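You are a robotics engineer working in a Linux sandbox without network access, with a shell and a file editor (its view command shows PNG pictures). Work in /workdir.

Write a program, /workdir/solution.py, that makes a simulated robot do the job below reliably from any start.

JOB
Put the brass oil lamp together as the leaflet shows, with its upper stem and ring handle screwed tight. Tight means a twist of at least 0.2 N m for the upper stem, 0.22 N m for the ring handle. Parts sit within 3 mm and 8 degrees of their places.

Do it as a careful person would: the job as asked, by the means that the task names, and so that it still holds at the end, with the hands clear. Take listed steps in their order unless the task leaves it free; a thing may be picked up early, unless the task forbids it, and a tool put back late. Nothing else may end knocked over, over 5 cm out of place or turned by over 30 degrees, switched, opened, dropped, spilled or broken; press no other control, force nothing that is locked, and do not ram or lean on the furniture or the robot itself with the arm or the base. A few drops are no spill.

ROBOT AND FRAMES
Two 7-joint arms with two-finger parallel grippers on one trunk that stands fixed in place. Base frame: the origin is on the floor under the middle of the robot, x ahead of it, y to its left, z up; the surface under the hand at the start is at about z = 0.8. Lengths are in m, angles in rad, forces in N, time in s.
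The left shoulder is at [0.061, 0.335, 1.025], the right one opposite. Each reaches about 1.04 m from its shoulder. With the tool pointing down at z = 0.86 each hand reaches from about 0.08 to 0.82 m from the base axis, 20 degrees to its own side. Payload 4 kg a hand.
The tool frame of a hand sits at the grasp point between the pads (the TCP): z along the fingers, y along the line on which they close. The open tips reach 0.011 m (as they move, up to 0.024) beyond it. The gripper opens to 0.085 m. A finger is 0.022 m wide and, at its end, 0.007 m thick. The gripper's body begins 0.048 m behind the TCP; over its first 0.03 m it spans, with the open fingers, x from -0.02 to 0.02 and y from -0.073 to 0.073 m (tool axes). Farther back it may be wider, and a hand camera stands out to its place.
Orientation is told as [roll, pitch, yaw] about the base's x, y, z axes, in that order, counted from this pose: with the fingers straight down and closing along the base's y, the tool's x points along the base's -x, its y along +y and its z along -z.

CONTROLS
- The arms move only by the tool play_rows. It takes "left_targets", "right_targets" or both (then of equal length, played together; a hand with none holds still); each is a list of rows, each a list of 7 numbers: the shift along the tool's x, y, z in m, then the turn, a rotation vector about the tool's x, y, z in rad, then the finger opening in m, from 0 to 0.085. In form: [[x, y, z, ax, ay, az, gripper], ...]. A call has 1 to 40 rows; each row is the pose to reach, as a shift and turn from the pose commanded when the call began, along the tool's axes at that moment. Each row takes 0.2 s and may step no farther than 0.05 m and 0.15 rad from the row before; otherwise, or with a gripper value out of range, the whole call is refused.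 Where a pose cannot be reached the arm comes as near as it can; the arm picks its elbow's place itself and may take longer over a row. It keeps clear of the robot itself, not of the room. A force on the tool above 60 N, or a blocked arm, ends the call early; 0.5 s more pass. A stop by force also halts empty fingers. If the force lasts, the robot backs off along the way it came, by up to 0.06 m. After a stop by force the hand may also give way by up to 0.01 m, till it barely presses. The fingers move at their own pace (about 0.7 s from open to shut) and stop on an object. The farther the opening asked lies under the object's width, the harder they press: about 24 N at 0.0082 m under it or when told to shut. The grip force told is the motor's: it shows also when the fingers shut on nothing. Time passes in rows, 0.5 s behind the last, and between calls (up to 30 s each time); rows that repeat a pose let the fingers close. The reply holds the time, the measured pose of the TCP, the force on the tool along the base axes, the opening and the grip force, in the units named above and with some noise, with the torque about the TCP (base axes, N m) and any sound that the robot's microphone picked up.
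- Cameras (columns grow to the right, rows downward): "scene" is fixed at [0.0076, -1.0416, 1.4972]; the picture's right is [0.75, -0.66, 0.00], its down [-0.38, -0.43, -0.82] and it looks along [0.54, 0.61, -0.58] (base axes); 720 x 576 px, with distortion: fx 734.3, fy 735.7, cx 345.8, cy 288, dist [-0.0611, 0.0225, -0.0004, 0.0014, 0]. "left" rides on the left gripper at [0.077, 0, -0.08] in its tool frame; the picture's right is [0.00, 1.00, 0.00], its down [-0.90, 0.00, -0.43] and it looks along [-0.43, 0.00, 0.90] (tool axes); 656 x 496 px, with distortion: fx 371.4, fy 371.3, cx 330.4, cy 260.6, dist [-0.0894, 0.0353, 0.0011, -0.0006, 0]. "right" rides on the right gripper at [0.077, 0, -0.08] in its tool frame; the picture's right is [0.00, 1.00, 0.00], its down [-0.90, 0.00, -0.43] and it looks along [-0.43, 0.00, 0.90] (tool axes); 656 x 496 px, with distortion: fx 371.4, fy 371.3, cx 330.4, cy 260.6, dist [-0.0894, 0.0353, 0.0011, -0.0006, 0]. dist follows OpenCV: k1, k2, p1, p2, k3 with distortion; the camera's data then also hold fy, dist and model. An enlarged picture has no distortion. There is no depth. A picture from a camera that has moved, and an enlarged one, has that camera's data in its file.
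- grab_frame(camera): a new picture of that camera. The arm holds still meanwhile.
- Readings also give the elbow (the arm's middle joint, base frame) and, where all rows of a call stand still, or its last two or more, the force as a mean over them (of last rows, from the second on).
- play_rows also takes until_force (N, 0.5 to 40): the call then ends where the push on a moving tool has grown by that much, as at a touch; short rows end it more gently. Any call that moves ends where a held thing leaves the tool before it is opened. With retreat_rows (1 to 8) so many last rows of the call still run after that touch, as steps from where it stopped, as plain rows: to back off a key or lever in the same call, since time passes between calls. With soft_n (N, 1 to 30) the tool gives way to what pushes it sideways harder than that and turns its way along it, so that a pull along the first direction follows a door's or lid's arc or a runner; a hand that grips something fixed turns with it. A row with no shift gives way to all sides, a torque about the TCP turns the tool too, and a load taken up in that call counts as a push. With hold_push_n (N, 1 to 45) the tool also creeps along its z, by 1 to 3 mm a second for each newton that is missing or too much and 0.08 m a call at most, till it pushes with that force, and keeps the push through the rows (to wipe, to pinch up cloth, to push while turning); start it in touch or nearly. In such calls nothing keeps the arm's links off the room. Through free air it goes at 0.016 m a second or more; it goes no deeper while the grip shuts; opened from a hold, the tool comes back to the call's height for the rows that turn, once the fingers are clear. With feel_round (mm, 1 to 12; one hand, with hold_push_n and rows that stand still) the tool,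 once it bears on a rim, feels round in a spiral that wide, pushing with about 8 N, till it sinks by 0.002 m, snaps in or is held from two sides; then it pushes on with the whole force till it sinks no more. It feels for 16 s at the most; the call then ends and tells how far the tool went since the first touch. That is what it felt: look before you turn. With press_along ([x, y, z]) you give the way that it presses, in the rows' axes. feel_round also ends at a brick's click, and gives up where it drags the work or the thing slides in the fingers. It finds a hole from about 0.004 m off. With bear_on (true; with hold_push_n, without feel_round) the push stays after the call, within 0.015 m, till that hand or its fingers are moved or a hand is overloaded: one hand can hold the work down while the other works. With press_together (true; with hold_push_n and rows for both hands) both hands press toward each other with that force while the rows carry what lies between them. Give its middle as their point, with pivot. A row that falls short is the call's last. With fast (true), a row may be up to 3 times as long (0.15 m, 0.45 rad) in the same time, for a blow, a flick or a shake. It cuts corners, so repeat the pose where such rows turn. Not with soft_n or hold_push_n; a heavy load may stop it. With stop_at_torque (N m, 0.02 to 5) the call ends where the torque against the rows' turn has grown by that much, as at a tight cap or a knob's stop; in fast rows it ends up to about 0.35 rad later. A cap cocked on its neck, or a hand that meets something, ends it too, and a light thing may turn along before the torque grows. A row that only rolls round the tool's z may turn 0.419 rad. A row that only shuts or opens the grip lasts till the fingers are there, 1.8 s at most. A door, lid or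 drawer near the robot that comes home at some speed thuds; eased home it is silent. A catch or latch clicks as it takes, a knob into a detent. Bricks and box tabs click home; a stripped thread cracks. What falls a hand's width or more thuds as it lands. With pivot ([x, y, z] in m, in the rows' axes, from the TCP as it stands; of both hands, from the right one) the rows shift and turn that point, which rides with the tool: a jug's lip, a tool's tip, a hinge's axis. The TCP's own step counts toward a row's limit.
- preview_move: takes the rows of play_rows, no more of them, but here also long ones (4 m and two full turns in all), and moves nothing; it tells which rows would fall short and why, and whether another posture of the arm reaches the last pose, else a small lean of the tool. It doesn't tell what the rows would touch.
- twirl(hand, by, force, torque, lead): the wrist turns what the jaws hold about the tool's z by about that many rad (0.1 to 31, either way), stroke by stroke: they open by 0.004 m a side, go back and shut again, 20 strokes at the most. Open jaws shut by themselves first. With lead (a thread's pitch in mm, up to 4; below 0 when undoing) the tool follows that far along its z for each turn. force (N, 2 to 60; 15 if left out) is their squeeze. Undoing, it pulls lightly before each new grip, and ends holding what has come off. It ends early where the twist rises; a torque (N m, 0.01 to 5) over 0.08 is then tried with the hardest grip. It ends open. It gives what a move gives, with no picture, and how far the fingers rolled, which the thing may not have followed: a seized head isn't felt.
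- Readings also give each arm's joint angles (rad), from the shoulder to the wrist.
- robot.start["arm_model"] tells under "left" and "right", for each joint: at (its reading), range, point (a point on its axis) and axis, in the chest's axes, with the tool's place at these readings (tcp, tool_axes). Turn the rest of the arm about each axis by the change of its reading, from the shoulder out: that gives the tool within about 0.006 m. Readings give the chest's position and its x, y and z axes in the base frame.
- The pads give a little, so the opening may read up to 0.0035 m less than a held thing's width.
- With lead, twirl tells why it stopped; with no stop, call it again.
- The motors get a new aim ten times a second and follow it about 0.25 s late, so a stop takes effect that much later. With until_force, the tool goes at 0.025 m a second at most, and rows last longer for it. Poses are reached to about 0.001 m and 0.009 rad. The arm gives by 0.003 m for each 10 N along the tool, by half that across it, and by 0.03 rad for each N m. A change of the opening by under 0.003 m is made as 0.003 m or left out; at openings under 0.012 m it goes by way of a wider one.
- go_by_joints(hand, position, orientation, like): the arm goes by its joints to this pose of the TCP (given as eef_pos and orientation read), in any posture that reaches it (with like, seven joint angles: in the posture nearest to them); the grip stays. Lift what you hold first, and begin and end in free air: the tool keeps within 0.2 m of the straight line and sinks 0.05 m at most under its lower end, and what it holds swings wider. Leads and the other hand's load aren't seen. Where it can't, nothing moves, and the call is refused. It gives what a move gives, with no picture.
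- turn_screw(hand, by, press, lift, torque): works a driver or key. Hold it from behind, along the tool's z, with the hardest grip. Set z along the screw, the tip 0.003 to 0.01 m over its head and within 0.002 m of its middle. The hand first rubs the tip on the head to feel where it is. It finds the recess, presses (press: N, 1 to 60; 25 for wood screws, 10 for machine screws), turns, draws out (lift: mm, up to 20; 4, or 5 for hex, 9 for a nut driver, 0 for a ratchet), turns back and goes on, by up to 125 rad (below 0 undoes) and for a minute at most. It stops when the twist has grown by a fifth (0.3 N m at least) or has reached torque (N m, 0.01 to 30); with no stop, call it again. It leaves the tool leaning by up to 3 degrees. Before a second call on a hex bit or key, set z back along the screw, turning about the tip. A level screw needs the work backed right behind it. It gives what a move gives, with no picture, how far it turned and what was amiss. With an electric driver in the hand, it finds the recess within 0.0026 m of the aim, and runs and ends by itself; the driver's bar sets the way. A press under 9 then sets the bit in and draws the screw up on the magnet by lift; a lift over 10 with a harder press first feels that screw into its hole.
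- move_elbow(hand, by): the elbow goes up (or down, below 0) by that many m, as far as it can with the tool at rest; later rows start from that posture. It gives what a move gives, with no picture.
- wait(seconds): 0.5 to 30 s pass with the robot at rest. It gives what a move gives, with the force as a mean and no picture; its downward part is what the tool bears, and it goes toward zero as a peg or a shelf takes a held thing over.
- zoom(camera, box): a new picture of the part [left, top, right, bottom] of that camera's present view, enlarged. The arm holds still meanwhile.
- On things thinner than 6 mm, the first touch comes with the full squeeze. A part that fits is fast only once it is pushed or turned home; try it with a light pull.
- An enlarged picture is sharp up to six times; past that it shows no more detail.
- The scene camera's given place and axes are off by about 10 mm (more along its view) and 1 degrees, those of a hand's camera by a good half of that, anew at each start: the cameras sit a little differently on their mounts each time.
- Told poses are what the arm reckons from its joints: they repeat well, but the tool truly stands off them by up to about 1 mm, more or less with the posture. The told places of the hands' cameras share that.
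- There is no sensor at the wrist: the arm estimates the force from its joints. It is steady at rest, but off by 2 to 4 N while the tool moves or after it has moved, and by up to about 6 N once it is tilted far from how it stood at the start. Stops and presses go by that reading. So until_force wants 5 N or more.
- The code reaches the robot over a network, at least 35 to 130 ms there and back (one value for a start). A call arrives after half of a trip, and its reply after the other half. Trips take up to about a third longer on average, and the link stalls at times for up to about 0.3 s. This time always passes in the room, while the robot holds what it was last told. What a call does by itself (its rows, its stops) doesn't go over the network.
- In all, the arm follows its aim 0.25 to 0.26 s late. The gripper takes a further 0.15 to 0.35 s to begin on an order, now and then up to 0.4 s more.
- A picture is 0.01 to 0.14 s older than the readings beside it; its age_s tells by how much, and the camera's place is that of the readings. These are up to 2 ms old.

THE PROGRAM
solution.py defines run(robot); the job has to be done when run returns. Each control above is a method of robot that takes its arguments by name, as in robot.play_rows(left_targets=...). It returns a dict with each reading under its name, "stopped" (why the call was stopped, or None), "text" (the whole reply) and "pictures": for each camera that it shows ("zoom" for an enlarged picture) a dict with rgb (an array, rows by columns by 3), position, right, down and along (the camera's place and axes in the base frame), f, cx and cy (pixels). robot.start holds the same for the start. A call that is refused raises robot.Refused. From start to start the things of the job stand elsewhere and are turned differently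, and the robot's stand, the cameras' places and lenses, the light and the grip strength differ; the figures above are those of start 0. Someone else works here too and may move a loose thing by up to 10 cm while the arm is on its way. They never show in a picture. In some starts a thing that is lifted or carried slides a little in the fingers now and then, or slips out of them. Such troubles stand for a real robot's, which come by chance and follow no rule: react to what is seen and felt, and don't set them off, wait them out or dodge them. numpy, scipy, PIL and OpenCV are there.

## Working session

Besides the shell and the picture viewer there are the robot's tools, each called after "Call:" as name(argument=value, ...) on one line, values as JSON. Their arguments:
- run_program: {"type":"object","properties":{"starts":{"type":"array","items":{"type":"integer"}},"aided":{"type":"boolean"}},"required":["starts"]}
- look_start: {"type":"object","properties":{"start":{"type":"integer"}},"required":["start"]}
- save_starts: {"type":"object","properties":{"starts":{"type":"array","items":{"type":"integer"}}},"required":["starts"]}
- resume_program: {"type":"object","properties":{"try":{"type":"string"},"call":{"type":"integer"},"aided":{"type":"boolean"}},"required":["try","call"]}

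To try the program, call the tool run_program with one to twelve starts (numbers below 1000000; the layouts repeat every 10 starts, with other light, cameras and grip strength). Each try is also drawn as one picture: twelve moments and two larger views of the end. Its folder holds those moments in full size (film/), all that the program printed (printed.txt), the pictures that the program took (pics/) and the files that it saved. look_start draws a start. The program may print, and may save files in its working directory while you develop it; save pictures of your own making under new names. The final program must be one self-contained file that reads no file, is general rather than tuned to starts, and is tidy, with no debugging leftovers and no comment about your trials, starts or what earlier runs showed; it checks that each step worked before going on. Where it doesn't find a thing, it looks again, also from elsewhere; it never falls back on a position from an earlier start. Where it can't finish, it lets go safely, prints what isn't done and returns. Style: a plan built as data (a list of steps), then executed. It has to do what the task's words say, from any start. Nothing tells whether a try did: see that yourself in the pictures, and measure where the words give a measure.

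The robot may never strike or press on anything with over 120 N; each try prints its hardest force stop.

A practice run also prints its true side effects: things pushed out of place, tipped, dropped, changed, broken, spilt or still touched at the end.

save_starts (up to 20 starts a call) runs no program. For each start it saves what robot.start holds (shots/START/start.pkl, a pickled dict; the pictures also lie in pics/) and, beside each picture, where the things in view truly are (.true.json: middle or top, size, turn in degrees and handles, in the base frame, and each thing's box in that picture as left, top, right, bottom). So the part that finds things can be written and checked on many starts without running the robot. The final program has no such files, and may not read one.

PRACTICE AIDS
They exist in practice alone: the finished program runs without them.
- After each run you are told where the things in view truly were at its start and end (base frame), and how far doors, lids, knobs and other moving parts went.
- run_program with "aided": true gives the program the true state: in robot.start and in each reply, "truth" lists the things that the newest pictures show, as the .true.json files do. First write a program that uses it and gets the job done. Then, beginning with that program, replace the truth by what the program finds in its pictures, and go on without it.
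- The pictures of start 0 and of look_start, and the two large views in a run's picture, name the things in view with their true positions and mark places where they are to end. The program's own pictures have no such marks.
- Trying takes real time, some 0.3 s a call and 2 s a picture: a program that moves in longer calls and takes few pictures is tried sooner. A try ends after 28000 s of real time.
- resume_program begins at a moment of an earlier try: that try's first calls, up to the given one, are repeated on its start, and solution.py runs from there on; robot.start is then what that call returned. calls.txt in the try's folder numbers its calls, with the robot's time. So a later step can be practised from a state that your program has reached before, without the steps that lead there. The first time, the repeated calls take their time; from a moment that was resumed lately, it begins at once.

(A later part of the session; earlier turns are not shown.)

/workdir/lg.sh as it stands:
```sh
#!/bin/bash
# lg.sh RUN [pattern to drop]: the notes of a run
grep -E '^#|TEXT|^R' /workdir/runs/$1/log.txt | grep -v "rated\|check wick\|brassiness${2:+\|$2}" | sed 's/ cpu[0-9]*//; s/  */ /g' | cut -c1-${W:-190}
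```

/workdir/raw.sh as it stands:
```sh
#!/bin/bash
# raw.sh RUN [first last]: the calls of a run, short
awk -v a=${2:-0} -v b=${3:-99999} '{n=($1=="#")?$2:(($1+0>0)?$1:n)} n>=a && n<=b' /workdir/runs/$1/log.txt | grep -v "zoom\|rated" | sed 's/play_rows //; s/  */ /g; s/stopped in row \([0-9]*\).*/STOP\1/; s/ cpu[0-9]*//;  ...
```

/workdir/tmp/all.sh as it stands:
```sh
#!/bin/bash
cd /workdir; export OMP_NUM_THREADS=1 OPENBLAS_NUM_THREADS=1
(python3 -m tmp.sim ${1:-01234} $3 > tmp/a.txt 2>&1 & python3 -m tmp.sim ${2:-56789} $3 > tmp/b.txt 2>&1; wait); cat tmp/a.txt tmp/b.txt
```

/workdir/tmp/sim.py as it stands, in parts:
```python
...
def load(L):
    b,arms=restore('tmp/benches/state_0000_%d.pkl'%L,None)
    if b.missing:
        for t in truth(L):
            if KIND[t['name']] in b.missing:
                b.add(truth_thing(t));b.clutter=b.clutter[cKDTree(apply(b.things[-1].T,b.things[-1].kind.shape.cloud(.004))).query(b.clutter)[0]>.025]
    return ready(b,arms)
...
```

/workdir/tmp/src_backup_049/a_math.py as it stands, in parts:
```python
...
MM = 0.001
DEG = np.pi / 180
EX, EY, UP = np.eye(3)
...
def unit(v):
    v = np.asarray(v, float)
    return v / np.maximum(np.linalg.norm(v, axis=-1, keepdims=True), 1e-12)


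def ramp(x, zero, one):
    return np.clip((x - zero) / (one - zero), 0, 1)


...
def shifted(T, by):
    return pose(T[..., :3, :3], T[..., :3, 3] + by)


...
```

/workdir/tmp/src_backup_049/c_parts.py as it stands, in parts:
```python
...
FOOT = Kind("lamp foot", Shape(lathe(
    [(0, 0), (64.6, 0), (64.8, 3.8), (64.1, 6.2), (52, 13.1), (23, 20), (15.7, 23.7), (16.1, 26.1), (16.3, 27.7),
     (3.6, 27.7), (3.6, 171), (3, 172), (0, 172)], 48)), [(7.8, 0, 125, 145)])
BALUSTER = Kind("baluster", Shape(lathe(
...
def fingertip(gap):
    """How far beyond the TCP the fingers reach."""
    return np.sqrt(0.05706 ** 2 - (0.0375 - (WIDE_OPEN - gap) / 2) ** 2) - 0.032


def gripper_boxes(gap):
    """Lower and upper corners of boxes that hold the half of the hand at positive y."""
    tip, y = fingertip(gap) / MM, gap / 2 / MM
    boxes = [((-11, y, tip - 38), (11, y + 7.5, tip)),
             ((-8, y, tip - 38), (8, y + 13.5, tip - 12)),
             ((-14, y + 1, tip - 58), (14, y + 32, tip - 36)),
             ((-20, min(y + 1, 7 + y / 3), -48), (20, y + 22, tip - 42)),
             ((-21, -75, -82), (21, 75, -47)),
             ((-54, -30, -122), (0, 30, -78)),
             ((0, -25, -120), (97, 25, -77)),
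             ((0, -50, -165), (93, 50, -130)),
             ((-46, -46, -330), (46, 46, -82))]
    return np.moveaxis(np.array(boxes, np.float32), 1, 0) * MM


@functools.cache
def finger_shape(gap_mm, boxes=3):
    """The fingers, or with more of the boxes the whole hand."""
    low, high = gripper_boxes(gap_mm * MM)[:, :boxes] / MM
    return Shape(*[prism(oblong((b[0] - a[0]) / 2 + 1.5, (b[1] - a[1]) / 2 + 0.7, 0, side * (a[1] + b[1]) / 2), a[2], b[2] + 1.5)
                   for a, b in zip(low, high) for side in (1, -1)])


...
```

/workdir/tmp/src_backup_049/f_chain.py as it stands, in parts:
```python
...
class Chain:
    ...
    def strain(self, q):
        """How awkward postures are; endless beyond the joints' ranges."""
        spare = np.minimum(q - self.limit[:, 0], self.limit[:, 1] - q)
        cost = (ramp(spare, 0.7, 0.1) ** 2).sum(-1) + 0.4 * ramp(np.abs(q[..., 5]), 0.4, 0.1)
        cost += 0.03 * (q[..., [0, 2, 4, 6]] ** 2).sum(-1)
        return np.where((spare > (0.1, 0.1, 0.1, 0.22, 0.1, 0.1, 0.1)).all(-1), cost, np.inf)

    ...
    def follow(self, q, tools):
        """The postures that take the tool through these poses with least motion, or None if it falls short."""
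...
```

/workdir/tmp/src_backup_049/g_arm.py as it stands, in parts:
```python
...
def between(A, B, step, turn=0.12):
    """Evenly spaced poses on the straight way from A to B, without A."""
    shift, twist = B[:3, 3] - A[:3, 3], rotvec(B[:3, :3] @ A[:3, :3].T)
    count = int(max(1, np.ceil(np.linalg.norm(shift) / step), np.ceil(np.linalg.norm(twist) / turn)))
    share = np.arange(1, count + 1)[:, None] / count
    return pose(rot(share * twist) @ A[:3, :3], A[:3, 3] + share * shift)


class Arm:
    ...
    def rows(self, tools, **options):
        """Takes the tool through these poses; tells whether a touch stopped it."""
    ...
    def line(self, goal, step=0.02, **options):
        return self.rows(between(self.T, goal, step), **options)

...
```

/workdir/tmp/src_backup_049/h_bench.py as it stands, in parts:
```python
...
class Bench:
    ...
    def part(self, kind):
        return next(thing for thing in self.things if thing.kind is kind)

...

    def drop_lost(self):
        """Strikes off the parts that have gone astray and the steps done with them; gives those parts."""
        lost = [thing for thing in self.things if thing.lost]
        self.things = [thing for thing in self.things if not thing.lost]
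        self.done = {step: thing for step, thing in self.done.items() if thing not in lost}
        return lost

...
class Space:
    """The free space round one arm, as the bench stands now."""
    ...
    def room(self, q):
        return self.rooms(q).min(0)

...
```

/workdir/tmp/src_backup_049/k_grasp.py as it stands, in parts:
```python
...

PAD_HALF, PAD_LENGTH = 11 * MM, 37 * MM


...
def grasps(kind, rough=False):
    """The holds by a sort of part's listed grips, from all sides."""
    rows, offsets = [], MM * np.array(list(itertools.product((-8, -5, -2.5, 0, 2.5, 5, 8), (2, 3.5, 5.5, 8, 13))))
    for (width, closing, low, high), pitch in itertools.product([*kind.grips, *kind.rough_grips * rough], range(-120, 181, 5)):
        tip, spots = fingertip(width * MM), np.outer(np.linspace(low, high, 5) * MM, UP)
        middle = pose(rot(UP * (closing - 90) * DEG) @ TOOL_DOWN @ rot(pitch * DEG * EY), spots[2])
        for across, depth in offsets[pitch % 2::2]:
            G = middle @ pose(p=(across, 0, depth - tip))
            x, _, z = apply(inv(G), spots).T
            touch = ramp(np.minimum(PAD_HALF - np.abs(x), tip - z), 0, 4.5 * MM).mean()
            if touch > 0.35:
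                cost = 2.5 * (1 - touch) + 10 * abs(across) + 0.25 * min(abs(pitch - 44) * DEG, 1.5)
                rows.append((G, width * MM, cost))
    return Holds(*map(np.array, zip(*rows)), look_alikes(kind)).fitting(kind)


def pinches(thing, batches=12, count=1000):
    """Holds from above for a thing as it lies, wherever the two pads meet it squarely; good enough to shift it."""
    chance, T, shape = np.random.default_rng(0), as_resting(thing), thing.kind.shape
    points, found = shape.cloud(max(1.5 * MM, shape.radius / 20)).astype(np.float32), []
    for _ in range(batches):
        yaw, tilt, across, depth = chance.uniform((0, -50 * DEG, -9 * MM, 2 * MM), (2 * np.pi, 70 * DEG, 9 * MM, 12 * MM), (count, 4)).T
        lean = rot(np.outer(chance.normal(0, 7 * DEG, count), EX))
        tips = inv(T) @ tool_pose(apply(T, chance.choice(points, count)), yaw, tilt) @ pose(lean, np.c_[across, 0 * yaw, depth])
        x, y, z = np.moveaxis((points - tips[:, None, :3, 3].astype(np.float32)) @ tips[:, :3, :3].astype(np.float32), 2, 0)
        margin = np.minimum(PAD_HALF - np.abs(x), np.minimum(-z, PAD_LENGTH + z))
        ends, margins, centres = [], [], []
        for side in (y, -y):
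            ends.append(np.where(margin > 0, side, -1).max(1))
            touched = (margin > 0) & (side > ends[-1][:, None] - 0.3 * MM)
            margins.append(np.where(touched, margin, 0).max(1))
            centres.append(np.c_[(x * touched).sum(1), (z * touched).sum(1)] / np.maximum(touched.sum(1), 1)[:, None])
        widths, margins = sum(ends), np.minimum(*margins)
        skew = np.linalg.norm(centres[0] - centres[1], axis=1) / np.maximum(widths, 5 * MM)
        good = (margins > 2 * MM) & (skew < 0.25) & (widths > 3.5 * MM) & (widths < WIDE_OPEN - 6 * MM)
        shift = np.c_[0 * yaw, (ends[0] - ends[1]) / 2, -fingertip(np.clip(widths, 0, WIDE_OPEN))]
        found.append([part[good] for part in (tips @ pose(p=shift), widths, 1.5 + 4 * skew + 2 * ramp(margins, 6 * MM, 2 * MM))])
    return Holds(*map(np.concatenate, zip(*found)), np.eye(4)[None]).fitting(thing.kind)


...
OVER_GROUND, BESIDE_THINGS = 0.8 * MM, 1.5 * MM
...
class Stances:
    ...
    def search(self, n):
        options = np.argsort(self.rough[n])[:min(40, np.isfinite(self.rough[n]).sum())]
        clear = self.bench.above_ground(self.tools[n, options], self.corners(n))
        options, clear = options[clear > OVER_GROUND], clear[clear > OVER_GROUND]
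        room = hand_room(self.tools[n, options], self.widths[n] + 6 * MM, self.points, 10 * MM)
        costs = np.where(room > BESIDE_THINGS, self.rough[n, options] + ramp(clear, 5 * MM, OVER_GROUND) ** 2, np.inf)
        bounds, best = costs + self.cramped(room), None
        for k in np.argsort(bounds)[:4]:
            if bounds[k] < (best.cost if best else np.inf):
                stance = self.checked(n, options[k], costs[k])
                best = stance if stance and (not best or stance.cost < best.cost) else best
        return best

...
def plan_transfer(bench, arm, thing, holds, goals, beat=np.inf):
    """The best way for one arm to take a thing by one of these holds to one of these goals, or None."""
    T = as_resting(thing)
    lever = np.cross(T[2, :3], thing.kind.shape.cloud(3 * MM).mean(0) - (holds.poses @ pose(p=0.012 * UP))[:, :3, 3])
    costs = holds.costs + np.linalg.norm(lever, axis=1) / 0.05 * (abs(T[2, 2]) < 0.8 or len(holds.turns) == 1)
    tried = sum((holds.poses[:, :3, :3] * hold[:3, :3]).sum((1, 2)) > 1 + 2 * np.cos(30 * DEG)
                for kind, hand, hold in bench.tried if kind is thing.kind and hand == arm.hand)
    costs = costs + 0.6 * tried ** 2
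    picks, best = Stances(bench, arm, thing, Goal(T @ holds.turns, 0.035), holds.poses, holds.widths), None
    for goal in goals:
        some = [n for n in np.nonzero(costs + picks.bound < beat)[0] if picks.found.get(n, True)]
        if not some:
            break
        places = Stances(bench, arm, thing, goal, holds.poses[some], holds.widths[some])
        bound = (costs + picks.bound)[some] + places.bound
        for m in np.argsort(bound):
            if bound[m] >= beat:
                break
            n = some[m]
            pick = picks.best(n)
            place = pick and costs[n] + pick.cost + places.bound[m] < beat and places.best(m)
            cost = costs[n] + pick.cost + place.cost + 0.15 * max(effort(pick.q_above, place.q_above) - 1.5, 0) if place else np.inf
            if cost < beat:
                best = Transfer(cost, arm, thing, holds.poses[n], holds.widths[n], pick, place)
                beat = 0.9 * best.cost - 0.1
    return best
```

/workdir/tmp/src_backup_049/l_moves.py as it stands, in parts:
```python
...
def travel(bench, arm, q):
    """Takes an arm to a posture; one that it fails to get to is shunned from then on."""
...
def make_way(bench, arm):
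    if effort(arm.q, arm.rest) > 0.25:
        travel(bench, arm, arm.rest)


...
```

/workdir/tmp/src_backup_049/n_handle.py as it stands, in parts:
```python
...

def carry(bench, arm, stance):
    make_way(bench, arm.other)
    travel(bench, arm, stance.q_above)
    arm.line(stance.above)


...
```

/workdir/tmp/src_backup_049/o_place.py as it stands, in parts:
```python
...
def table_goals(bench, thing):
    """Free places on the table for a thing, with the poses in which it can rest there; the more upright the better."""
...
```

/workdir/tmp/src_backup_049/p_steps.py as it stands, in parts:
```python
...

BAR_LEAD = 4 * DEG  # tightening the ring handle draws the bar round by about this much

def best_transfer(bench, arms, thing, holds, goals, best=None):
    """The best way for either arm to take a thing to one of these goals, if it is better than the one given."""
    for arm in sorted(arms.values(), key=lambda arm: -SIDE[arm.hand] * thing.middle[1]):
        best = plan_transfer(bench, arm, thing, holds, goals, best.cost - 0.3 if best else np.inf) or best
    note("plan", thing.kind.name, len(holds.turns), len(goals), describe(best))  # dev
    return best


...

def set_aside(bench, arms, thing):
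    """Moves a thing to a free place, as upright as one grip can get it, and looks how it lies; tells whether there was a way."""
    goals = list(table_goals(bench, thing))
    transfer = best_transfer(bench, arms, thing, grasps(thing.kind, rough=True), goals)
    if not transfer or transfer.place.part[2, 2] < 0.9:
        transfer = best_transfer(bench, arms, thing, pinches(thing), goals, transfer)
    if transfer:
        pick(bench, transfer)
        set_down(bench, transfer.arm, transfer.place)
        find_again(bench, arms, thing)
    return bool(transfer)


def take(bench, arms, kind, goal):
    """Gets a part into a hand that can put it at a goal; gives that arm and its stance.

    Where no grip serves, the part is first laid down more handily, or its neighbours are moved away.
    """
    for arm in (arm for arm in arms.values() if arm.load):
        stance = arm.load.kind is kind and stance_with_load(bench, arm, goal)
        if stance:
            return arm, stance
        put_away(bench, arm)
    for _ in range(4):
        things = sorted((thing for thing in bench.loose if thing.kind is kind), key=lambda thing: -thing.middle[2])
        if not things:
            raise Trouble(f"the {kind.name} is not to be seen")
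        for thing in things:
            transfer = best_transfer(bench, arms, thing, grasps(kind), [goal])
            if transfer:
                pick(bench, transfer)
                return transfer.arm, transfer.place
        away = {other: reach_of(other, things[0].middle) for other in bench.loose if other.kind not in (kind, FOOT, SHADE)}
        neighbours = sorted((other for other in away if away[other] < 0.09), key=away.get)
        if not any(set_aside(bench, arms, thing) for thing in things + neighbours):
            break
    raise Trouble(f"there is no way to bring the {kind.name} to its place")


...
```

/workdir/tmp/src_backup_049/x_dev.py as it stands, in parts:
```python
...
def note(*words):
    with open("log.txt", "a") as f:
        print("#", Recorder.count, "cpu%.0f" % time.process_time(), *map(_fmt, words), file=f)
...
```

```bash
cd /workdir
python3 -m tmp.t66 049_start77 s9 stem; time python3 -m tmp.t68 049_start77 s9 stem; sed -n '/^def clutter_points/,/^def /p' src/i_survey.py; sed -n '/^def find_relief/,/^def /p' src/i_survey.py
```

```text
upper stem [ 0.7848 -0.3797  0.8125] [-0.9326 -0.3579 -0.0458]
     66 67 68 69 70 71 72 73 74 75 76 77 78 79 80 81 82 83 84 85 86 87 88 89 90
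 -22  .  .  .  .  .  .  .  .  .  .  .  .  .  .  .  .  .  .  .  .  .  .  .  .  .
 -23  .  .  .  .  .  .  .  .  .  .  .  .  .  .  .  .  .  .  .  .  .  .  .  .  .
 -24  .  .  .  .  .  .  .  .  .  .  .  .  .  .  .  .  .  .  .  .  .  .  .  .  .
 -25  .  .  .  .  .  .  .  .  .  .  .  .  .  .  .  .  .  .  .  .  .  .  .  .  .
 -26  .  .  .  .  .  .  .  .  .  .  .  .  .  .  .  .  .  .  .  .  .  .  .  .  .
 -27  .  .  .  .  .  .  .  .  .  .  .  .  .  .  .  .  .  .  .  3  .  .  .  .  .
 -28  .  .  .  .  .  .  .  .  .  .  .  .  .  .  .  3  3  3  3  4  3  3  .  .  .
 -29  .  .  .  .  .  .  .  .  .  .  .  .  .  .  .  3  3  3  3  4  3  3  3  .  .
 -30  .  .  .  .  .  .  .  .  .  .  .  .  .  .  .  .  4  4  4  4  5  3  3  .  .
 -31  .  .  .  .  .  .  .  .  .  .  .  .  .  .  .  .  4  4  4  4  3  3  3  .  .
 -32  .  .  .  .  .  .  .  .  .  .  .  .  .  .  .  .  5  5  5  4  3  3  .  .  .
 -33  .  .  .  .  .  .  .  .  .  .  .  .  .  .  .  .  3  4  5  3  3  3  .  .  .
 -34  .  .  .  .  .  .  .  .  .  .  .  .  .  .  .  .  .  .  .  .  .  .  .  .  .
 -35  .  .  .  .  .  .  .  .  .  .  .  .  .  .  . ##  .  .  .  .  .  .  .  .  .
 -36  .  .  .  .  .  .  .  .  .  .  .  .  .  . ## ## ##  .  .  .  .  .  .  .  .
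 -37  .  .  .  .  .  .  .  .  .  .  . ## ## ## ## ## ##  .  .  .  .  .  .  .  .
 -38  .  .  .  .  .  .  .  .  .  . ## ## ## ## ## ## ##  .  .  .  .  .  .  .  .
 -39  .  .  .  .  .  .  .  . ## ## ## ## ## ##  .  .  .  .  .  .  .  .  .  .  .
 -40  .  . 15 19 19 22 24 24 24 ## 24 24  .  .  .  .  .  .  .  .  .  .  .  .  .
 -41 14 16 17 19 21 23 24 25 26 26 26 26 26  .  .  .  .  .  .  .  .  .  .  .  .
 -42 14 16 18 19 21 23 24 25 26 26 26 26 26  .  .  .  .  .  .  .  .  .  .  .  .
 -43 14 15 19 19 21 23 23 25 26 26 26 26 26 26  .  .  .  .  .  .  .  .  .  .  .
 -44 14 15 19 19 21 23 23 25 26 26 26 26 26  .  .  .  .  .  .  .  .  .  .  .  .
 -45 14 15 17 20 21 23 23 25 26 26 26 26 26  .  .  .  .  .  .  .  .  .  .  .  .
 -46 14 16 17 20 21 23 24 25 27 27 27 27 27  .  .  .  .  .  .  .  .  .  .  .  .
 -47 14 16 17 20 21 24 24 25 27 27 27 27 27  .  .  .  .  .  .  .  .  .  .  .  .
 -48 14 16 17 19 21 24 24 24 26 26 26 26 26  .  .  .  .  .  .  .  .  .  .  .  .
 -49 14 16 18 19 21 24 24 24 26 26 26 26 26  .  .  .  .  .  .  .  .  .  .  .  .
 -50 13 14 18 19 21 22 24 24 24 24 24  .  .  .  .  .  .  .  .  .  .  .  .  .  .
 -51 13 14 15 19 21 22 23 23 23 23 23  .  .  .  .  .  .  .  .  .  .  .  .  .  .
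 -52 13 14 15 19 21 22 23 23 23 23 23  .  .  .  .  .  .  .  .  .  .  .  .  .  .
 -53 15 15 15 19 21 23 23 23 23 23 23  .  .  .  .  .  .  .  .  .  .  .  .  .  .
 -54 15 16 17 20 21 23 24 24 24 24 24  .  .  .  .  .  .  .  .  .  .  .  .  .  .
grasps 1488 385 0 0s
pinches 2057 236 0 0s
pinches60 10265 1223 0 1s
def clutter_points(bench, relief, cell=0.01):
    """Points over the things in the relief that are neither mats nor parts of the lamp, and over the unseen backs of high ones."""
    at = np.dstack([field_points(cell) + cell / 2, bench.table + relief])
    tall = at[..., 2] > np.maximum(bench.ground(at, 0.015), bench.table) + 0.018
    parts = cKDTree(np.concatenate([np.empty((0, 3))] + [apply(thing.T, thing.kind.shape.cloud(6 * MM)) for thing in bench.things]))
    tall &= parts.query(at, distance_upper_bound=0.03)[0] > 0.022
    labels = ndimage.label(tall, np.ones((3, 3)))[0]
    tall &= np.bincount(labels.ravel())[labels] >= 5
    height = np.where(tall, relief + cell / 2, 0)
    height = np.maximum(height, ndimage.maximum_filter1d(height * (height > 0.15), 5, axis=0, origin=2))
    tall = height > 0
    low = np.maximum(ndimage.minimum_filter(height, 3), cell / 2)
    columns = [np.c_[np.tile(spot[:2], (len(z), 1)), bench.table + z]
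               for spot, a, b in zip(at[tall], low[tall], height[tall]) for z in [np.arange(b, a - cell / 2, -cell)]]
    return np.concatenate([np.empty((0, 3)), *columns])
def find_relief(views, clouds, table, cell=0.01):
    """The height of whatever stands on the table, over a grid."""
    shape = (*(FIELD_SIZE / cell).round().astype(int), 40)
    corner = np.r_[FIELD_ORIGIN, table]
    hits, passed = np.zeros((2, *shape), np.int8)
    for points in clouds:
        hits += np.histogramdd(points, shape, np.c_[corner, corner + cell * np.array(shape)])[0] >= 5
    hits = np.where(hits > 0, ndimage.maximum_filter(hits, 3), 0)
    voxels = corner + cell * (np.argwhere(hits) + 0.5)
    for view, points in zip(views, clouds):
        uv, depth = view.project(points)
        nearest = np.full(view.size // 4 + 1, np.inf)
        np.minimum.at(nearest, tuple((uv[view.inside(uv)] // 4).astype(int).T), depth[view.inside(uv)])
        uv, depth = view.project(voxels)
        behind = ndimage.minimum_filter(nearest, 4)[tuple(np.clip(uv // 4, 0, view.size // 4).astype(int).T)]
        passed[hits > 0] += view.inside(uv) & np.isfinite(behind) & (behind > depth + 0.025)
    solid = hits > 2 * passed
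    labels = ndimage.label(ndimage.binary_dilation(solid, np.ones((3, 3, 3))))[0]
    solid &= (np.bincount(labels[solid], minlength=labels.max() + 1) >= 12)[labels]
    return ndimage.grey_closing(np.where(solid.any(2), (39.5 - solid[..., ::-1].argmax(2)) * cell, 0), 3)


def clutter_points(bench, relief, cell=0.01):
real	0m16.998s
user	0m17.006s
sys	0m0.152s
```

```bash
cd /workdir && cat > tmp/e105.py <<'E'
from tmp.ed import *
sub('h_bench','''    def drop_lost(self):''','''    def trimmed(self, point, trim):
        """This bench with the clutter, whose outline errs on the large side, set back from a point by trim."""
        bench = copy.copy(self)
        bench.clutter = self.clutter + trim * unit((self.clutter - point) * (1, 1, 0))
        return bench

    def drop_lost(self):''')
sub('p_steps','''def set_aside(bench, arms, thing):''','''def set_aside(bench, arms, thing, trim=0.0):''')
sub('p_steps','''    goals = list(table_goals(bench, thing))
    transfer = best_transfer(bench, arms, thing, grasps(thing.kind, rough=True), goals)
    if not transfer or transfer.place.part[2, 2] < 0.9:
        transfer = best_transfer(bench, arms, thing, pinches(thing), goals, transfer)
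''','''    goals, roomier = list(table_goals(bench, thing)), bench.trimmed(thing.middle, trim)
    transfer = best_transfer(roomier, arms, thing, grasps(thing.kind, rough=True), goals)
    if not transfer or transfer.place.part[2, 2] < 0.9:
        transfer = best_transfer(roomier, arms, thing, pinches(thing, 40 if trim else 12), goals, transfer)
''')
sub('p_steps','''        if not any(set_aside(bench, arms, thing) for thing in things + neighbours):''','''        if not any(set_aside(bench, arms, thing, trim) for trim in TRIMS for thing in things + neighbours):''')
sub('p_steps','''BAR_LEAD = 4 * DEG''','''TRIMS = np.array([0, 7, 14, 21]) * MM
BAR_LEAD = 4 * DEG''')
sub('k_grasp','''def pinches(thing, batches=12, count=1000):''','''def pinches(thing, batches, count=1000):''')
E
python3 -m tmp.e105; head -20 src/a_math.py; sed -n '/^def unit/,/^def /p' src/a_math.py
```

```text
"""Puts the brass oil lamp together as its leaflet shows."""
import contextlib
import copy
import functools
import itertools
from dataclasses import dataclass, field, replace

import cv2
import numpy as np
from scipy import ndimage, stats
from scipy.spatial import ConvexHull, cKDTree
from scipy.spatial.transform import Rotation, Slerp

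cv2.setNumThreads(1)

MM = 0.001
DEG = np.pi / 180
EX, EY, UP = np.eye(3)
HANDS = ("left", "right")
SIDE = {"left": 1, "right": -1}
def unit(v):
    v = np.asarray(v, float)
    return v / np.maximum(np.linalg.norm(v, axis=-1, keepdims=True), 1e-12)


def ramp(x, zero, one):
```

```bash
cd /workdir && time python3 -m tmp.t41 s9 'plan|SETB' 049_start77 | cut -c1-200 | head -40; cat tmp/sim.py
```

```text
049_start77 ok cpu 40 setbacks 0
   plan upper stem 24 1 None
   plan upper stem 24 4 None
   plan upper stem 1 4 None
   plan upper stem 24 4 right 8.76 w26 | tilt 15 az -59 camz 0.05 open 44 c 1.34 | tilt 2 az -30 camz 0.04 open 44 c 5.44
   plan upper stem 1 4 right 8.76 w26 | tilt 15 az -59 camz 0.05 open 44 c 1.34 | tilt 2 az -30 camz 0.04 open 44 c 5.44
   plan upper stem 24 1 right 1.33 w26 | tilt 22 az -30 camz -0.38 open 44 c 0.54 | tilt 70 az 75 camz 0.94 open 44 c 0.34
   plan shade bar 2 1 right 3.09 w20 | tilt 25 az 8 camz 0.42 open 38 c 0.39 | tilt 25 az -26 camz 0.42 open 38 c 1.46
   plan fluted collar 8 1 right 1.76 w29 | tilt 15 az -11 camz 0.26 open 47 c 0.86 | tilt 15 az 30 camz 0.26 open 47 c 0.46
   plan ring handle 2 1 None
   plan ring handle 2 4 right 7.09 w22 | tilt 29 az 55 camz 0.01 open 40 c 0.43 | tilt 19 az -17 camz 0.32 open 40 c 5.77
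   plan ring handle 1 4 right 7.09 w22 | tilt 29 az 55 camz 0.01 open 40 c 0.43 | tilt 19 az -17 camz 0.32 open 40 c 5.77
   plan ring handle 2 1 right 4.52 w22 | tilt 14 az -18 camz 0.24 open 40 c 0.06 | tilt 115 az 60 camz 0.91 open 40 c 1.53
   plan lamp shade 2 1 right 0.96 w2 | tilt 35 az 90 camz 0.57 open 20 c 0.44 | tilt 35 az 60 camz 0.57 open 20 c 0.41
   plan lamp shade 2 1 right 0.82 w2 | tilt 20 az 90 camz 0.34 open 20 c 0.54 | tilt 20 az 60 camz 0.34 open 20 c 0.15
"""planner-only run of the whole plan with perfect sight"""
from dev import *
import dev
from tmp.fake import FakeRobot
class Sim(FakeRobot):
    width=0.0
    def play_rows(self,**k):
        h='left' if 'left_targets' in k else 'right'
        r=super().play_rows(**k)
        r[h+'_finger_gap']=max(r[h+'_finger_gap'],self.width if r[h+'_finger_gap']<1e-6 else 0)
        r[h+'_finger_force']=30;r[h+'_moment']=np.zeros(3);r[h+'_force']=np.zeros(3)
        return r
def fake_fit(guesses,*a,**k):
    for g in guesses: g.shown=g.borne=np.array([0.1])
    return np.zeros((3,3))
def fake_home(self):
    self.arm.robot.width=self.thread.width*MM
    for _ in range(2): self.stroke(0.0,np.pi,0.08,0.3)
    self.thing.wound=4.0
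    return True
real_pick=dev.pick
def fake_pick(bench,transfer):
    transfer.arm.robot.width=transfer.width
    return real_pick(bench,transfer)
dev.fit=fake_fit;dev.pick=fake_pick;dev.zoom_on=lambda *a,**k:None;dev.fingers_in=lambda v:[];dev.sight=lambda *a:0.0
dev.check_seats=lambda *a:None;dev.checkpoint=lambda *a:None;dev.spy=lambda a:None;dev.Winder.wind_home=fake_home
dev.find_again=lambda *a:None;dev.Arm.zoom=lambda *a:None
LOG=[]
def lognote(*w):
    if w[0] in ('plan','SETBACK','screw','spot','aside','slots','steady'): LOG.append(' '.join(map(dev._fmt,w)))
dev.note=lognote
def load(L):
    b,arms=restore('tmp/benches/state_0000_%d.pkl'%L,None)
    if b.missing:
        for t in truth(L):
            if KIND[t['name']] in b.missing:
                b.add(truth_thing(t));b.clutter=b.clutter[cKDTree(apply(b.things[-1].T,b.things[-1].kind.shape.cloud(.004))).query(b.clutter)[0]>.025]
    return ready(b,arms)
def ready(b,arms):
    for k,v in Bench().__dict__.items(): b.__dict__.setdefault(k,v)
    for a in arms.values(): a.offset=np.zeros(3)
    sim=Sim(arms)
    b.clutter=b.clutter[b.clutter[:,0]>np.polyval(b.edge,b.clutter[:,1])]
    for a in arms.values(): a.readings.update(sim.put(a,a.q))
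    return b,arms
def go(b,arms):
    LOG.clear();t=time.process_time()
    try:
        with contextlib.redirect_stdout(None): dev.carry_out(b,arms)
        res='ok'
    except Trouble as e: res='FAIL %s: %s'%(dev.next_step(b),e)
    return res,time.process_time()-t
if __name__=='__main__':
    dev.checkpoint=lambda name,st: dev._P(open("tmp/benches/state_0000_%d%s.pkl"%(L,name),"wb")).dump(st)
    dev.Recorder=Sim;Sim.count=0
    for L in map(int,sys.argv[1]):
        b,arms=load(L);res,t=go(b,arms)
        plans=[l for l in LOG if l.startswith('plan')]
        print(L,res,'cpu %.0f'%t,'calls',arms['left'].robot.n,'plans',len(plans),'setbacks',sum(l.startswith('SETB') for l in LOG),flush=True)
        if sys.argv[2:]: print('\n'.join('   '+l for l in LOG if sys.argv[2] in l))
real	0m40.503s
user	0m40.292s
sys	0m0.335s
```

```bash
cd /workdir && cat > tmp/e106.py <<'E'
from tmp.ed import *
sub('c_parts','''- 0.032

''','''- 0.0324

''')
sub('c_parts','''    boxes = [((-11, y, tip - 38), (11, y + 7.5, tip)),
''','''    boxes = [((-6.7, y, tip - 5), (6.7, y + 7.5, tip)),
             ((-11, y, tip - 38), (11, y + 7.5, tip - 3.4)),
''')
sub('c_parts','boxes=3):','boxes=4):')
sub('k_grasp','''PAD_HALF, PAD_LENGTH = 11 * MM, 37 * MM
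''','''PAD_HALF, PAD_LENGTH, PAD_CORNER = 10.8 * MM, 37 * MM, 5.25 * MM


def on_pad(x, z):
    """How far inside the pad's outline a place lies, with z counted from the fingertip."""
    side, end = np.abs(x) - PAD_HALF + PAD_CORNER, z + PAD_CORNER
    out = np.hypot(np.maximum(side, 0), np.maximum(end, 0)) + np.minimum(np.maximum(side, end), 0)
    return np.minimum(PAD_CORNER - out, PAD_LENGTH + z)
''')
sub('k_grasp','ramp(np.minimum(PAD_HALF - np.abs(x), tip - z), 0, 4.5 * MM)','ramp(on_pad(x, z - tip), 0, 4.5 * MM)')
sub('k_grasp','margin = np.minimum(PAD_HALF - np.abs(x), np.minimum(-z, PAD_LENGTH + z))','margin = on_pad(x, z)')
sub('k_grasp','ramp(clear, 5 * MM, OVER_GROUND) ** 2','ramp(clear, 3.5 * MM, OVER_GROUND) ** 2')
sub('k_grasp','0.6 * tried ** 2','0.6 * tried ** 3')
E
python3 -m tmp.e106; grep -n "boxes\b\|gripper_boxes\|finger_shape" src/*.py | grep -v "^src/c_parts"; ./lg.sh 049_start73 | head -40 | cut -c1-220; ./lg.sh 049_start77 | head -40 | cut -c1-220
```

```text
src/g_arm.py:67:        return finger_shape(round(self.gap / MM), None), self.T
src/m_look.py:104:    fingers = apply(inv(CAMERA), finger_shape(round(arm.gap / MM)).cloud(4 * MM))
src/n_handle.py:238:    own = np.r_[apply(arm.hold, arm.load.kind.shape.cloud(3 * MM)), finger_shape(round(arm.gap / MM)).cloud(3 * MM)]
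# 76 pads left 0.81 [ 0.78 -0.42 0.25]
# 76 pads right 0.80 [0.02 0.75 0.14]
# 76 pads left 0.81 [ 0.02 -0. -0.01]
# 76 pads right 0.80 [-0.01 0.01 -0.02]
# 76 sites 17 (lamp foot oil font drip pan shade bar lamp shade lamp shade font lid upper stem ring handle baluster brass bead fluted collar wick holder wick holder wick holder wick holder)
# 146 CHECKPOINT survey
# 146 spot [523.55 20. 800.75] [674.53 -20.2 800.88] (-0.01 0.45)
# 146 plan wick holder 24 4 right 9.08 w16 | tilt 30 az 93 camz -0.50 open 34 c 0.36 | tilt 60 az 75 camz 0.87 open 34 c 7.05
# 146 plan wick holder 1 4 right 9.08 w16 | tilt 30 az 93 camz -0.50 open 34 c 0.36 | tilt 60 az 75 camz 0.87 open 34 c 7.05
# 153 pick wick holder right [0.82] [111.] [-0.3 0.73 0.01] -0.00
# 156 gripped 16.10 15.80 24.8
R go_by_joints r {'position': [0.826, -0.277, 1.112]} REFUSED it found no way there; nothing moved
# 160 strayed [-0.27 0.06 -0.44 -0.01 -0. 0.2 0.19]
# 166 sites 1 (wick holder)
# 177 plan lamp foot 24 1 right 0.27 w8 | tilt 35 az 36 camz 0.57 open 26 c 0.08 | tilt 35 az 75 camz 0.57 open 26 c 0.14
# 181 pick lamp foot right [0.94] [388.] [-1.16 -0.45 -0.01] 0.00
# 184 gripped 8.00 7.80 24.9
 TEXT stopped (right hand): the held thing left the tool; the commanded pose is now the measured one
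# 187 SETBACK stand the lamp foot the lamp foot slipped out of the fingers
# 187 CHECKPOINT trouble
# 229 sites 1 (lamp foot)
# 239 spot [523.55 20. 800.75] [579.64 -6.91 800.41] (-0.01 0.45)
# 239 plan lamp foot 24 1 right 0.66 w8 | tilt 35 az 111 camz -0.57 open 26 c 0.16 | tilt 35 az 120 camz -0.57 open 26 c 0.15
# 244 pick lamp foot right [0.86] [606.] [-0.59 0.83 0.08] -0.00
# 247 gripped 8.00 7.80 24.8
# 255 slid [ 0.06 -0.59 -0. ]
# 255 check lamp foot [0.14 0.29] [595. 571.] [ 0.06 -0.61 -0.12] [-0. 0. -0.]
# 264 slid [0.31 0.19 0. ]
# 264 check lamp foot [0.11 0.09 0.09] [650. 651. 500.] [0.32 0.19 0.26] [0. 0. 0.]
# 264 SETBACK stand the lamp foot not in its seat: lamp foot
# 264 CHECKPOINT trouble
# 305 sites 1 (lamp foot)
# 315 spot [523.55 20. 800.75] [541.57 -8.94 799.97] (-0.01 0.45)
# 315 plan lamp foot 24 1 left 0.26 w8 | tilt 35 az -69 camz 0.57 open 26 c 0.10 | tilt 35 az -75 camz 0.57 open 26 c 0.12
# 320 pick lamp foot left [0.91] [387.] [-0.83 0.42 0. ] -0.00
# 323 gripped 8.00 7.80 24.5
# 331 slid [-0.6 1.44 0. ]
# 331 check lamp foot [0.91 0.76] [373. 660.] [-0.02 0.04 0.32] [ 0. 0. -0.]
# 331 CHECKPOINT s0
# 331 plan baluster 24 1 left 0.88 w32 | tilt 45 az -101 camz 0.71 open 50 c 0.28 | tilt 45 az -120 camz 0.71 open 50 c 0.42
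# 74 pads left 0.74 [-0.38 -0.43 0.03]
# 74 pads right 0.72 [-0.07 1.18 1.28]
# 74 pads left 0.74 [-0.02 -0.01 -0.01]
# 74 pads right 0.72 [-0.01 0.02 0.02]
# 74 sites 17 (lamp foot oil font drip pan shade bar lamp shade lamp shade font lid upper stem ring handle baluster brass bead fluted collar wick holder wick holder wick holder wick holder)
# 147 CHECKPOINT survey
# 147 spot [586.02 20. 800.42] [649.47 -16.97 800.15] (0.00 0.50)
# 147 plan wick holder 24 4 right 8.70 w16 | tilt 30 az 81 camz -0.50 open 34 c 0.53 | tilt 60 az 75 camz 0.87 open 34 c 6.52
# 147 plan wick holder 1 4 right 8.70 w16 | tilt 30 az 81 camz -0.50 open 34 c 0.53 | tilt 60 az 75 camz 0.87 open 34 c 6.52
# 154 pick wick holder right [0.86] [110.] [-0.34 -1.99 -0.02] -0.00
# 157 gripped 16.10 15.80 21.0
R go_by_joints r {'position': [0.581, -0.191, 0.907]} REFUSED it found no way there; nothing moved
# 166 sites 1 (wick holder)
# 175 plan lamp foot 24 1 right 0.28 w8 | tilt 35 az 50 camz 0.57 open 26 c 0.11 | tilt 35 az 60 camz 0.57 open 26 c 0.13
# 179 pick lamp foot right [0.91] [381.] [-0.48 -0.78 0.01] 0.00
# 182 gripped 8.00 7.80 20.7
# 184 SETBACK stand the lamp foot the right arm fell short
# 184 CHECKPOINT trouble
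# 184 spot [586.02 20. 800.42] [600.04 16.82 848.66] (0.00 0.50)
# 187 SETBACK stand the lamp foot the lamp foot slipped out of the fingers
# 187 CHECKPOINT trouble
# 231 sites 3 (lamp foot wick holder)
# 260 spot [586.02 20. 800.42] [647.11 -3.47 800.88] (0.00 0.50)
# 260 plan lamp foot 24 1 left 0.33 w8 | tilt 35 az -40 camz 0.57 open 26 c 0.14 | tilt 35 az -60 camz 0.57 open 26 c 0.15
# 267 pick lamp foot left [0.88] [392.] [-0.31 -0.15 -0.01] 0.00
# 270 gripped 8.00 7.80 20.7
 TEXT stopped (left hand): the held thing left the tool; the commanded pose is now the measured one
# 272 SETBACK stand the lamp foot the lamp foot slipped out of the fingers
# 272 CHECKPOINT trouble
# 313 sites 3 (lamp foot wick holder)
# 336 spot [591.02 20. 800.42] [591.38 21.67 800.63] (0.00 0.50)
# 338 slid [-0.66 0.87 0. ]
# 338 check lamp foot [0.89 0.75] [496. 654.] [-0.02 0.02 0.56] [ 0. 0. -0.]
# 338 CHECKPOINT s0
# 338 plan baluster 24 1 left 1.07 w32 | tilt 50 az 50 camz 0.77 open 50 c 0.41 | tilt 50 az -105 camz 0.77 open 50 c 0.40
# 344 pick baluster left [0.82] [203.] [-0.21 -0.91 -0.03] 0.00
# 347 gripped 32.00 32.50 20.4
# 355 line up [ 0.57 -0.58 0. ] [-1.58 0.32 -0.32] (0.85)
# 355 sight baluster [0.81 0.86] [-0.3 -0.48 2.92] [-1.03 -0.64 -1.57] lamp [0.87 0.92] [125. 57.] [ 0.07 -0.05 0.17] 0.00
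# 358 line up [-0.19 -0.22 0. ] [-1.33 0.68 -0.95] (0.87)
```

```bash
cd /workdir && W=330 ./raw.sh 049_start73 183 188; echo; W=330 ./raw.sh 049_start73 246 254; echo;  W=330 ./raw.sh 049_start77 181 188; echo; W=330 ./raw.sh 049_start77 269 273
```

```text
183 t284 r n9 [-0.18 0.43 44.82 -0.57 -0.24 0.12 25.8 ] {'until_force': 12} -> [667.5 -25.2 945.3] F [ 0.4 -0.7 -0.7] M [-0.04 -0.06 0.1 ] gap 25.9/0 
184 t285 r n1 [g0.] -> [667.5 -25.5 945.5] F [ 0.7 -1.2 -0.4] M [ 0.04 -0.02 0.1 ] gap 8.0/25 
# 184 gripped 8.00 7.80 24.9
185 t288 r n5 [ 20.09 0. -29.05 0. 0. 0. 0. ] -> [667.5 -26. 982. ] F [ -0.6 0.5 -13.8] M [-0.21 -0.24 -0.01] gap 8.0/25 
186 t290 r n3 [ -0.01 -0.02 -60. -0.02 0. -0.01 0. ] -> [ 639.8 -44.4 1031.3] F [ 0.8 1.6 -13.7] M [-0.32 0.06 -0.08] gap 8.0/25 
187 t293 go_by_joints r {'position': [0.522, 0.013, 0.981]} -> [ 574.9 -10.5 1006.5] F [ 1.1 -0.3 -2.2] M [-0.01 -0.08 0.19] gap 0.0/19 stopped (right hand): the held thing left the tool; the commanded pose is now the measured one
 TEXT stopped (right hand): the held thing left the tool; the commanded pose is now the measured one
# 187 SETBACK stand the lamp foot the lamp foot slipped out of the fingers
# 187 CHECKPOINT trouble
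188 t295 r n1 [g85.] -> [ 573.4 -11.7 1002.9] F [ 0.7 0.6 -3.1] M [ 0.04 -0.14 0.11] gap 85.1/0 

246 t423 r n10 [ 0.9 0.53 45.59 -0.44 0.12 -0.18 25.8 ] {'until_force': 12} -> [581.1 -13.2 944.9] F [ 1.3 -0.2 -0.8] M [-0.05 0.19 0.21] gap 25.2/0 
247 t424 r n1 [g0.] -> [582.2 -13.3 944.9] F [ 1.3 0.1 -1.3] M [ 0.16 -0.09 -0.06] gap 8.0/25 
# 247 gripped 8.00 7.80 24.8
248 t427 r n5 [-20.13 0. -29.17 0. 0. 0. 0. ] -> [581.6 -13.7 980.2] F [ 1.2 0.5 -13.7] M [-0.31 0.13 0.06] gap 8.0/24 
249 t428 r n3 [-38.48 40.74 25.76 -5.11 -0.08 -7.72 0. ] -> [530.9 13.2 990.5] F [ 0.8 -4.3 2.3] M [-0.24 -0.12 -0.07] gap 7.7/25 
250 t429 r n1 [ 3.55 3.36 9.44 -0.68 0.01 0.17 0. ] -> [528.3 14.1 986.2] F [ 4.8 -4. 11.7] M [-0.38 -0.06 0.11] gap 7.7/25 
251 t432 r n21 [23.44 1.85 34.24 -0.47 0.01 0.31 0. ] {'until_force': 7} -> [526.9 13.2 963.6] F [ 0. 0.7 -11.7] M [0.62 0.54 0.04] gap 7.3/25 STOP13
252 t433 r n1 [g25.8] -> [528.2 12.3 965.8] F [-0.5 0.2 0.2] M [-0.12 -0.02 0.02] gap 25.9/0 
253 t435 r n4 [ 0.13 -0.21 -45. 0. 0. 0. 25.8 ] -> [ 541.2 -10.4 1002.6] F [-1. -0.7 -1.3] M [ 0.02 -0.05 -0.18] gap 25.9/0 

181 t288 r n10 [-0.23 0.8 45.32 -0.16 -0.02 0.03 25.8 ] {'until_force': 12} -> [645.5 -23.2 944.9] F [-0.8 -0.5 -0.8] M [ 0. -0.01 0.09] gap 26.0/0 
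182 t289 r n1 [g0.] -> [644.9 -22.6 945.4] F [-2.9 1. -0.6] M [-0.06 -0.16 0. ] gap 8.0/21 
# 182 gripped 8.00 7.80 20.7
183 t291 r n5 [ 20.19 0.14 -28.64 0. 0. 0. 0. ] -> [645.1 -23.4 980.2] F [ 0.4 0.6 -12.7] M [ 0.02 -0.02 -0.08] gap 8.0/21 
184 t292 r n3 [-10.07 -71.13 -7.35 6.32 0.35 -8.92 0. ] -> [590.8 11.4 993.7] F [ 3.9 -2.5 4. ] M [-0.19 -0.52 -0.02] gap 12.0/21 
# 184 SETBACK stand the lamp foot the right arm fell short
# 184 CHECKPOINT trouble
# 184 spot [586.02 20. 800.42] [600.04 16.82 848.66] (0.00 0.50)
185 t297 go_by_joints r {'position': [0.58, 0.017, 0.98]} -> [585.4 14.7 990.7] F [ 3. -1.8 1.1] M [-0.53 -0.45 -0.22] gap 10.8/21 
186 t298 r n1 [-8.69 -4.56 5.96 0.79 -0.87 0.41 0. ] -> [580.9 19.6 990.5] F [ 3.6 -1.7 13.1] M [-0.4 -0.38 -0.13] gap 11.5/21 
187 t300 r n23 [-28.58 2.28 35.82 -0.05 -0.98 -0.32 0. ] {'until_force': 7} -> [582.5 17.1 985.2] F [-0.5 1.1 0.5] M [-0.26 0.01 -0.07] gap 0.0/17 STOP8
# 187 SETBACK stand the lamp foot the lamp foot slipped out of the fingers
# 187 CHECKPOINT trouble
188 t302 r n1 [g30.] -> [581.1 16.5 982.8] F [-0.8 1.6 0.1] M [-0.39 0. -0.19] gap 29.9/0 

269 t485 l n10 [ 0.21 0.3 45.38 -0.23 -0.09 -0.18 25.8 ] {'until_force': 12} -> [642.4 -0.3 945.7] F [1.7 1.9 0.9] M [-0.11 0.16 -0.27] gap 26.5/0 
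270 t486 l n1 [g0.] -> [642.6 0.2 945.4] F [2.3 2.9 0.2] M [-0.11 0.09 -0.29] gap 8.0/21 
# 270 gripped 8.00 7.80 20.7
271 t489 l n5 [ 20.29 -0.06 -28.96 0. 0. 0. 0. ] -> [641.9 0.5 980.4] F [ 0.9 0.1 -11.6] M [ 0.03 0.13 -0.18] gap 8.0/21 
272 t492 go_by_joints l {'position': [0.582, 0.026, 1.02]} -> [ 590.9 24.7 1023.9] F [1.6 0.7 1.1] M [ 0. 0.06 -0.25] gap 0.0/16 stopped (left hand): the held thing left the tool; the commanded pose is now the measured one
 TEXT stopped (left hand): the held thing left the tool; the commanded pose is now the measured one
# 272 SETBACK stand the lamp foot the lamp foot slipped out of the fingers
# 272 CHECKPOINT trouble
273 t494 l n1 [g85.] -> [ 590.7 24.9 1020.6] F [0.5 0.6 1.3] M [ 0.09 0.01 -0.14] gap 85.1/0 
```

```bash
cd /workdir && cat > tmp/e107.py <<'E'
from tmp.ed import *
sub('c_parts','[(7.8, 0, 125, 145)]','[(7.8, 0, 90, 110)]')
sub('n_handle','''def carry(bench, arm, stance):
    make_way(bench, arm.other)
    travel(bench, arm, stance.q_above)
    arm.line(stance.above)
''','''def glide(bench, arm, goal):
    """Carries a heavy load to a pose slowly, level and low, so that it does not swing; tells whether there was such a way."""
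    space = Space(bench, arm)
    for rise in (0.0, 0.03, 0.06, 0.09):
        corners = [arm.T, *shifted(np.array([arm.T, goal]), rise * UP), goal]
        tools = np.concatenate([between(a, b, 6 * MM, 0.04) for a, b in zip(corners, corners[1:])])
        path = arm.chain.follow(arm.q, tools)
        if path is not None and np.isfinite(arm.chain.strain(path)).all() and space.room(path).min() > 6 * MM:
            note("glide", rise)  # dev
            arm.rows(tools)
            return True
    return False


def carry(bench, arm, stance):
    make_way(bench, arm.other)
    if not (arm.load.kind is FOOT and glide(bench, arm, stance.above)):
        travel(bench, arm, stance.q_above)
        arm.line(stance.above)
''')
E
python3 -m tmp.e107; sed -i "s/'slots','steady')/'slots','steady','glide')/" tmp/sim.py; sed -i "s/if sys.argv\[2\] in l))/if any(p in l for p in sys.argv[2].split('|'))))/" tmp/sim.py; time tmp/all.sh 01234 56789 'foot|glide|collar|ring handle|SETB' | cut -c1-170
```

```text
0 ok cpu 79 calls 374 plans 17 setbacks 0
   plan lamp foot 24 1 right 0.28 w8 | tilt 35 az 50 camz 0.57 open 26 c 0.08 | tilt 35 az 75 camz 0.57 open 26 c 0.16
   glide 0.00
   plan fluted collar 8 1 right 1.04 w29 | tilt 5 az 2 camz 0.09 open 47 c 0.22 | tilt 5 az 15 camz 0.09 open 47 c 0.37
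   plan ring handle 2 1 right 3.40 w22 | tilt 6 az 77 camz -0.11 open 40 c 0.36 | tilt 95 az 75 camz 1.00 open 40 c 1.72
1 ok cpu 49 calls 369 plans 18 setbacks 0
   plan lamp foot 24 1 right 0.33 w8 | tilt 35 az 50 camz 0.57 open 26 c 0.12 | tilt 35 az 75 camz 0.57 open 26 c 0.16
   glide 0.00
   plan fluted collar 8 1 right 0.95 w29 | tilt 35 az -67 camz 0.57 open 47 c 0.24 | tilt 35 az 30 camz 0.57 open 47 c 0.40
   plan ring handle 2 1 None
   plan ring handle 2 4 right 4.40 w38 | tilt 22 az 52 camz -0.37 open 56 c 1.38 | tilt 80 az -30 camz 0.98 open 56 c 1.05
   plan ring handle 2 1 right 0.52 w6 | tilt 35 az 60 camz 0.57 open 24 c 0.27 | tilt 35 az 45 camz 0.57 open 24 c 0.21
2 ok cpu 57 calls 401 plans 20 setbacks 0
   plan lamp foot 24 1 right 0.35 w8 | tilt 35 az 35 camz 0.57 open 26 c 0.14 | tilt 35 az 60 camz 0.57 open 26 c 0.18
   glide 0.00
   plan fluted collar 8 1 right 0.96 w29 | tilt 25 az 39 camz 0.42 open 47 c 0.16 | tilt 25 az 45 camz 0.42 open 47 c 0.42
   plan ring handle 2 1 right 3.34 w22 | tilt 6 az 88 camz -0.11 open 33 c 0.62 | tilt 95 az 60 camz 1.00 open 40 c 1.37
3 ok cpu 69 calls 378 plans 19 setbacks 0
   plan lamp foot 24 1 right 0.33 w8 | tilt 35 az 51 camz 0.57 open 26 c 0.12 | tilt 35 az 75 camz 0.57 open 26 c 0.16
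   glide 0.00
   plan fluted collar 8 1 None
   plan fluted collar 8 4 right 9.48 w27 | tilt 35 az -76 camz -0.57 open 45 c 0.53 | tilt 55 az -38 camz 0.82 open 45 c 7.03
   plan fluted collar 1 4 right 9.48 w27 | tilt 35 az -76 camz -0.57 open 45 c 0.53 | tilt 55 az -38 camz 0.82 open 45 c 7.03
   plan fluted collar 8 1 right 1.80 w27 | tilt 15 az 143 camz -0.26 open 45 c 0.40 | tilt 75 az 82 camz 0.97 open 45 c 1.09
   plan ring handle 2 1 right 3.05 w22 | tilt 9 az 82 camz -0.14 open 40 c 0.33 | tilt 95 az 75 camz 1.00 open 40 c 1.45
4 ok cpu 54 calls 353 plans 16 setbacks 0
   plan lamp foot 24 1 right 0.31 w8 | tilt 35 az 50 camz 0.57 open 26 c 0.12 | tilt 35 az 60 camz 0.57 open 26 c 0.14
   glide 0.00
   plan fluted collar 8 1 right 1.13 w27 | tilt 15 az -120 camz 0.26 open 45 c 0.27 | tilt 15 az 7 camz 0.26 open 45 c 0.42
   plan ring handle 2 1 right 2.75 w22 | tilt 41 az -47 camz -0.66 open 40 c 0.47 | tilt 60 az 90 camz 0.87 open 40 c 1.20
5 ok cpu 91 calls 360 plans 16 setbacks 0
   plan lamp foot 24 1 left 0.34 w8 | tilt 35 az -55 camz 0.57 open 26 c 0.13 | tilt 35 az -75 camz 0.57 open 26 c 0.17
   glide 0.00
   plan fluted collar 8 1 right 0.92 w29 | tilt 30 az 88 camz 0.50 open 47 c 0.27 | tilt 30 az 60 camz 0.50 open 47 c 0.51
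   plan ring handle 2 1 right 0.28 w6 | tilt 35 az 90 camz 0.57 open 24 c 0.22 | tilt 35 az 60 camz 0.57 open 24 c 0.02
6 ok cpu 63 calls 367 plans 16 setbacks 0
   plan lamp foot 24 1 left 0.26 w8 | tilt 35 az -55 camz 0.57 open 26 c 0.09 | tilt 35 az -60 camz 0.57 open 26 c 0.13
   glide 0.00
   plan fluted collar 8 1 left 1.00 w29 | tilt 25 az -66 camz 0.42 open 47 c 0.27 | tilt 25 az -15 camz 0.42 open 47 c 0.35
   plan ring handle 2 1 right 2.74 w22 | tilt 42 az -3 camz -0.66 open 40 c 0.49 | tilt 60 az 30 camz 0.87 open 40 c 1.18
7 ok cpu 62 calls 361 plans 16 setbacks 0
   plan lamp foot 24 1 right 0.33 w8 | tilt 35 az 50 camz 0.57 open 26 c 0.14 | tilt 35 az 60 camz 0.57 open 26 c 0.15
   glide 0.00
   plan fluted collar 8 1 right 1.30 w27 | tilt 15 az 11 camz 0.26 open 45 c 0.44 | tilt 15 az 22 camz 0.26 open 45 c 0.42
   plan ring handle 2 1 right 4.62 w22 | tilt 33 az 84 camz 0.21 open 40 c 0.49 | tilt 105 az 75 camz -0.97 open 40 c 1.53
8 ok cpu 85 calls 363 plans 16 setbacks 0
   plan lamp foot 24 1 left 0.31 w8 | tilt 25 az -41 camz 0.42 open 26 c 0.07 | tilt 25 az -30 camz 0.42 open 26 c 0.10
   glide 0.00
   plan fluted collar 8 1 right 1.55 w27 | tilt 12 az -86 camz 0.21 open 45 c 0.53 | tilt 70 az 52 camz 0.94 open 45 c 0.82
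   plan ring handle 2 1 right 2.63 w22 | tilt 41 az 13 camz -0.66 open 40 c 0.38 | tilt 60 az 75 camz 0.87 open 40 c 1.17
9 ok cpu 69 calls 390 plans 19 setbacks 0
   plan lamp foot 24 1 left 0.32 w8 | tilt 25 az -25 camz 0.42 open 26 c 0.07 | tilt 25 az -45 camz 0.42 open 26 c 0.10
   glide 0.00
   plan fluted collar 8 1 right 1.68 w29 | tilt 35 az -98 camz 0.57 open 47 c 0.73 | tilt 65 az 105 camz 0.91 open 47 c 0.72
   plan ring handle 2 1 right 2.91 w22 | tilt 6 az -96 camz -0.11 open 40 c 0.13 | tilt 95 az 60 camz 1.00 open 40 c 1.49
real	6m12.412s
user	11m17.880s
sys	0m1.208s
```

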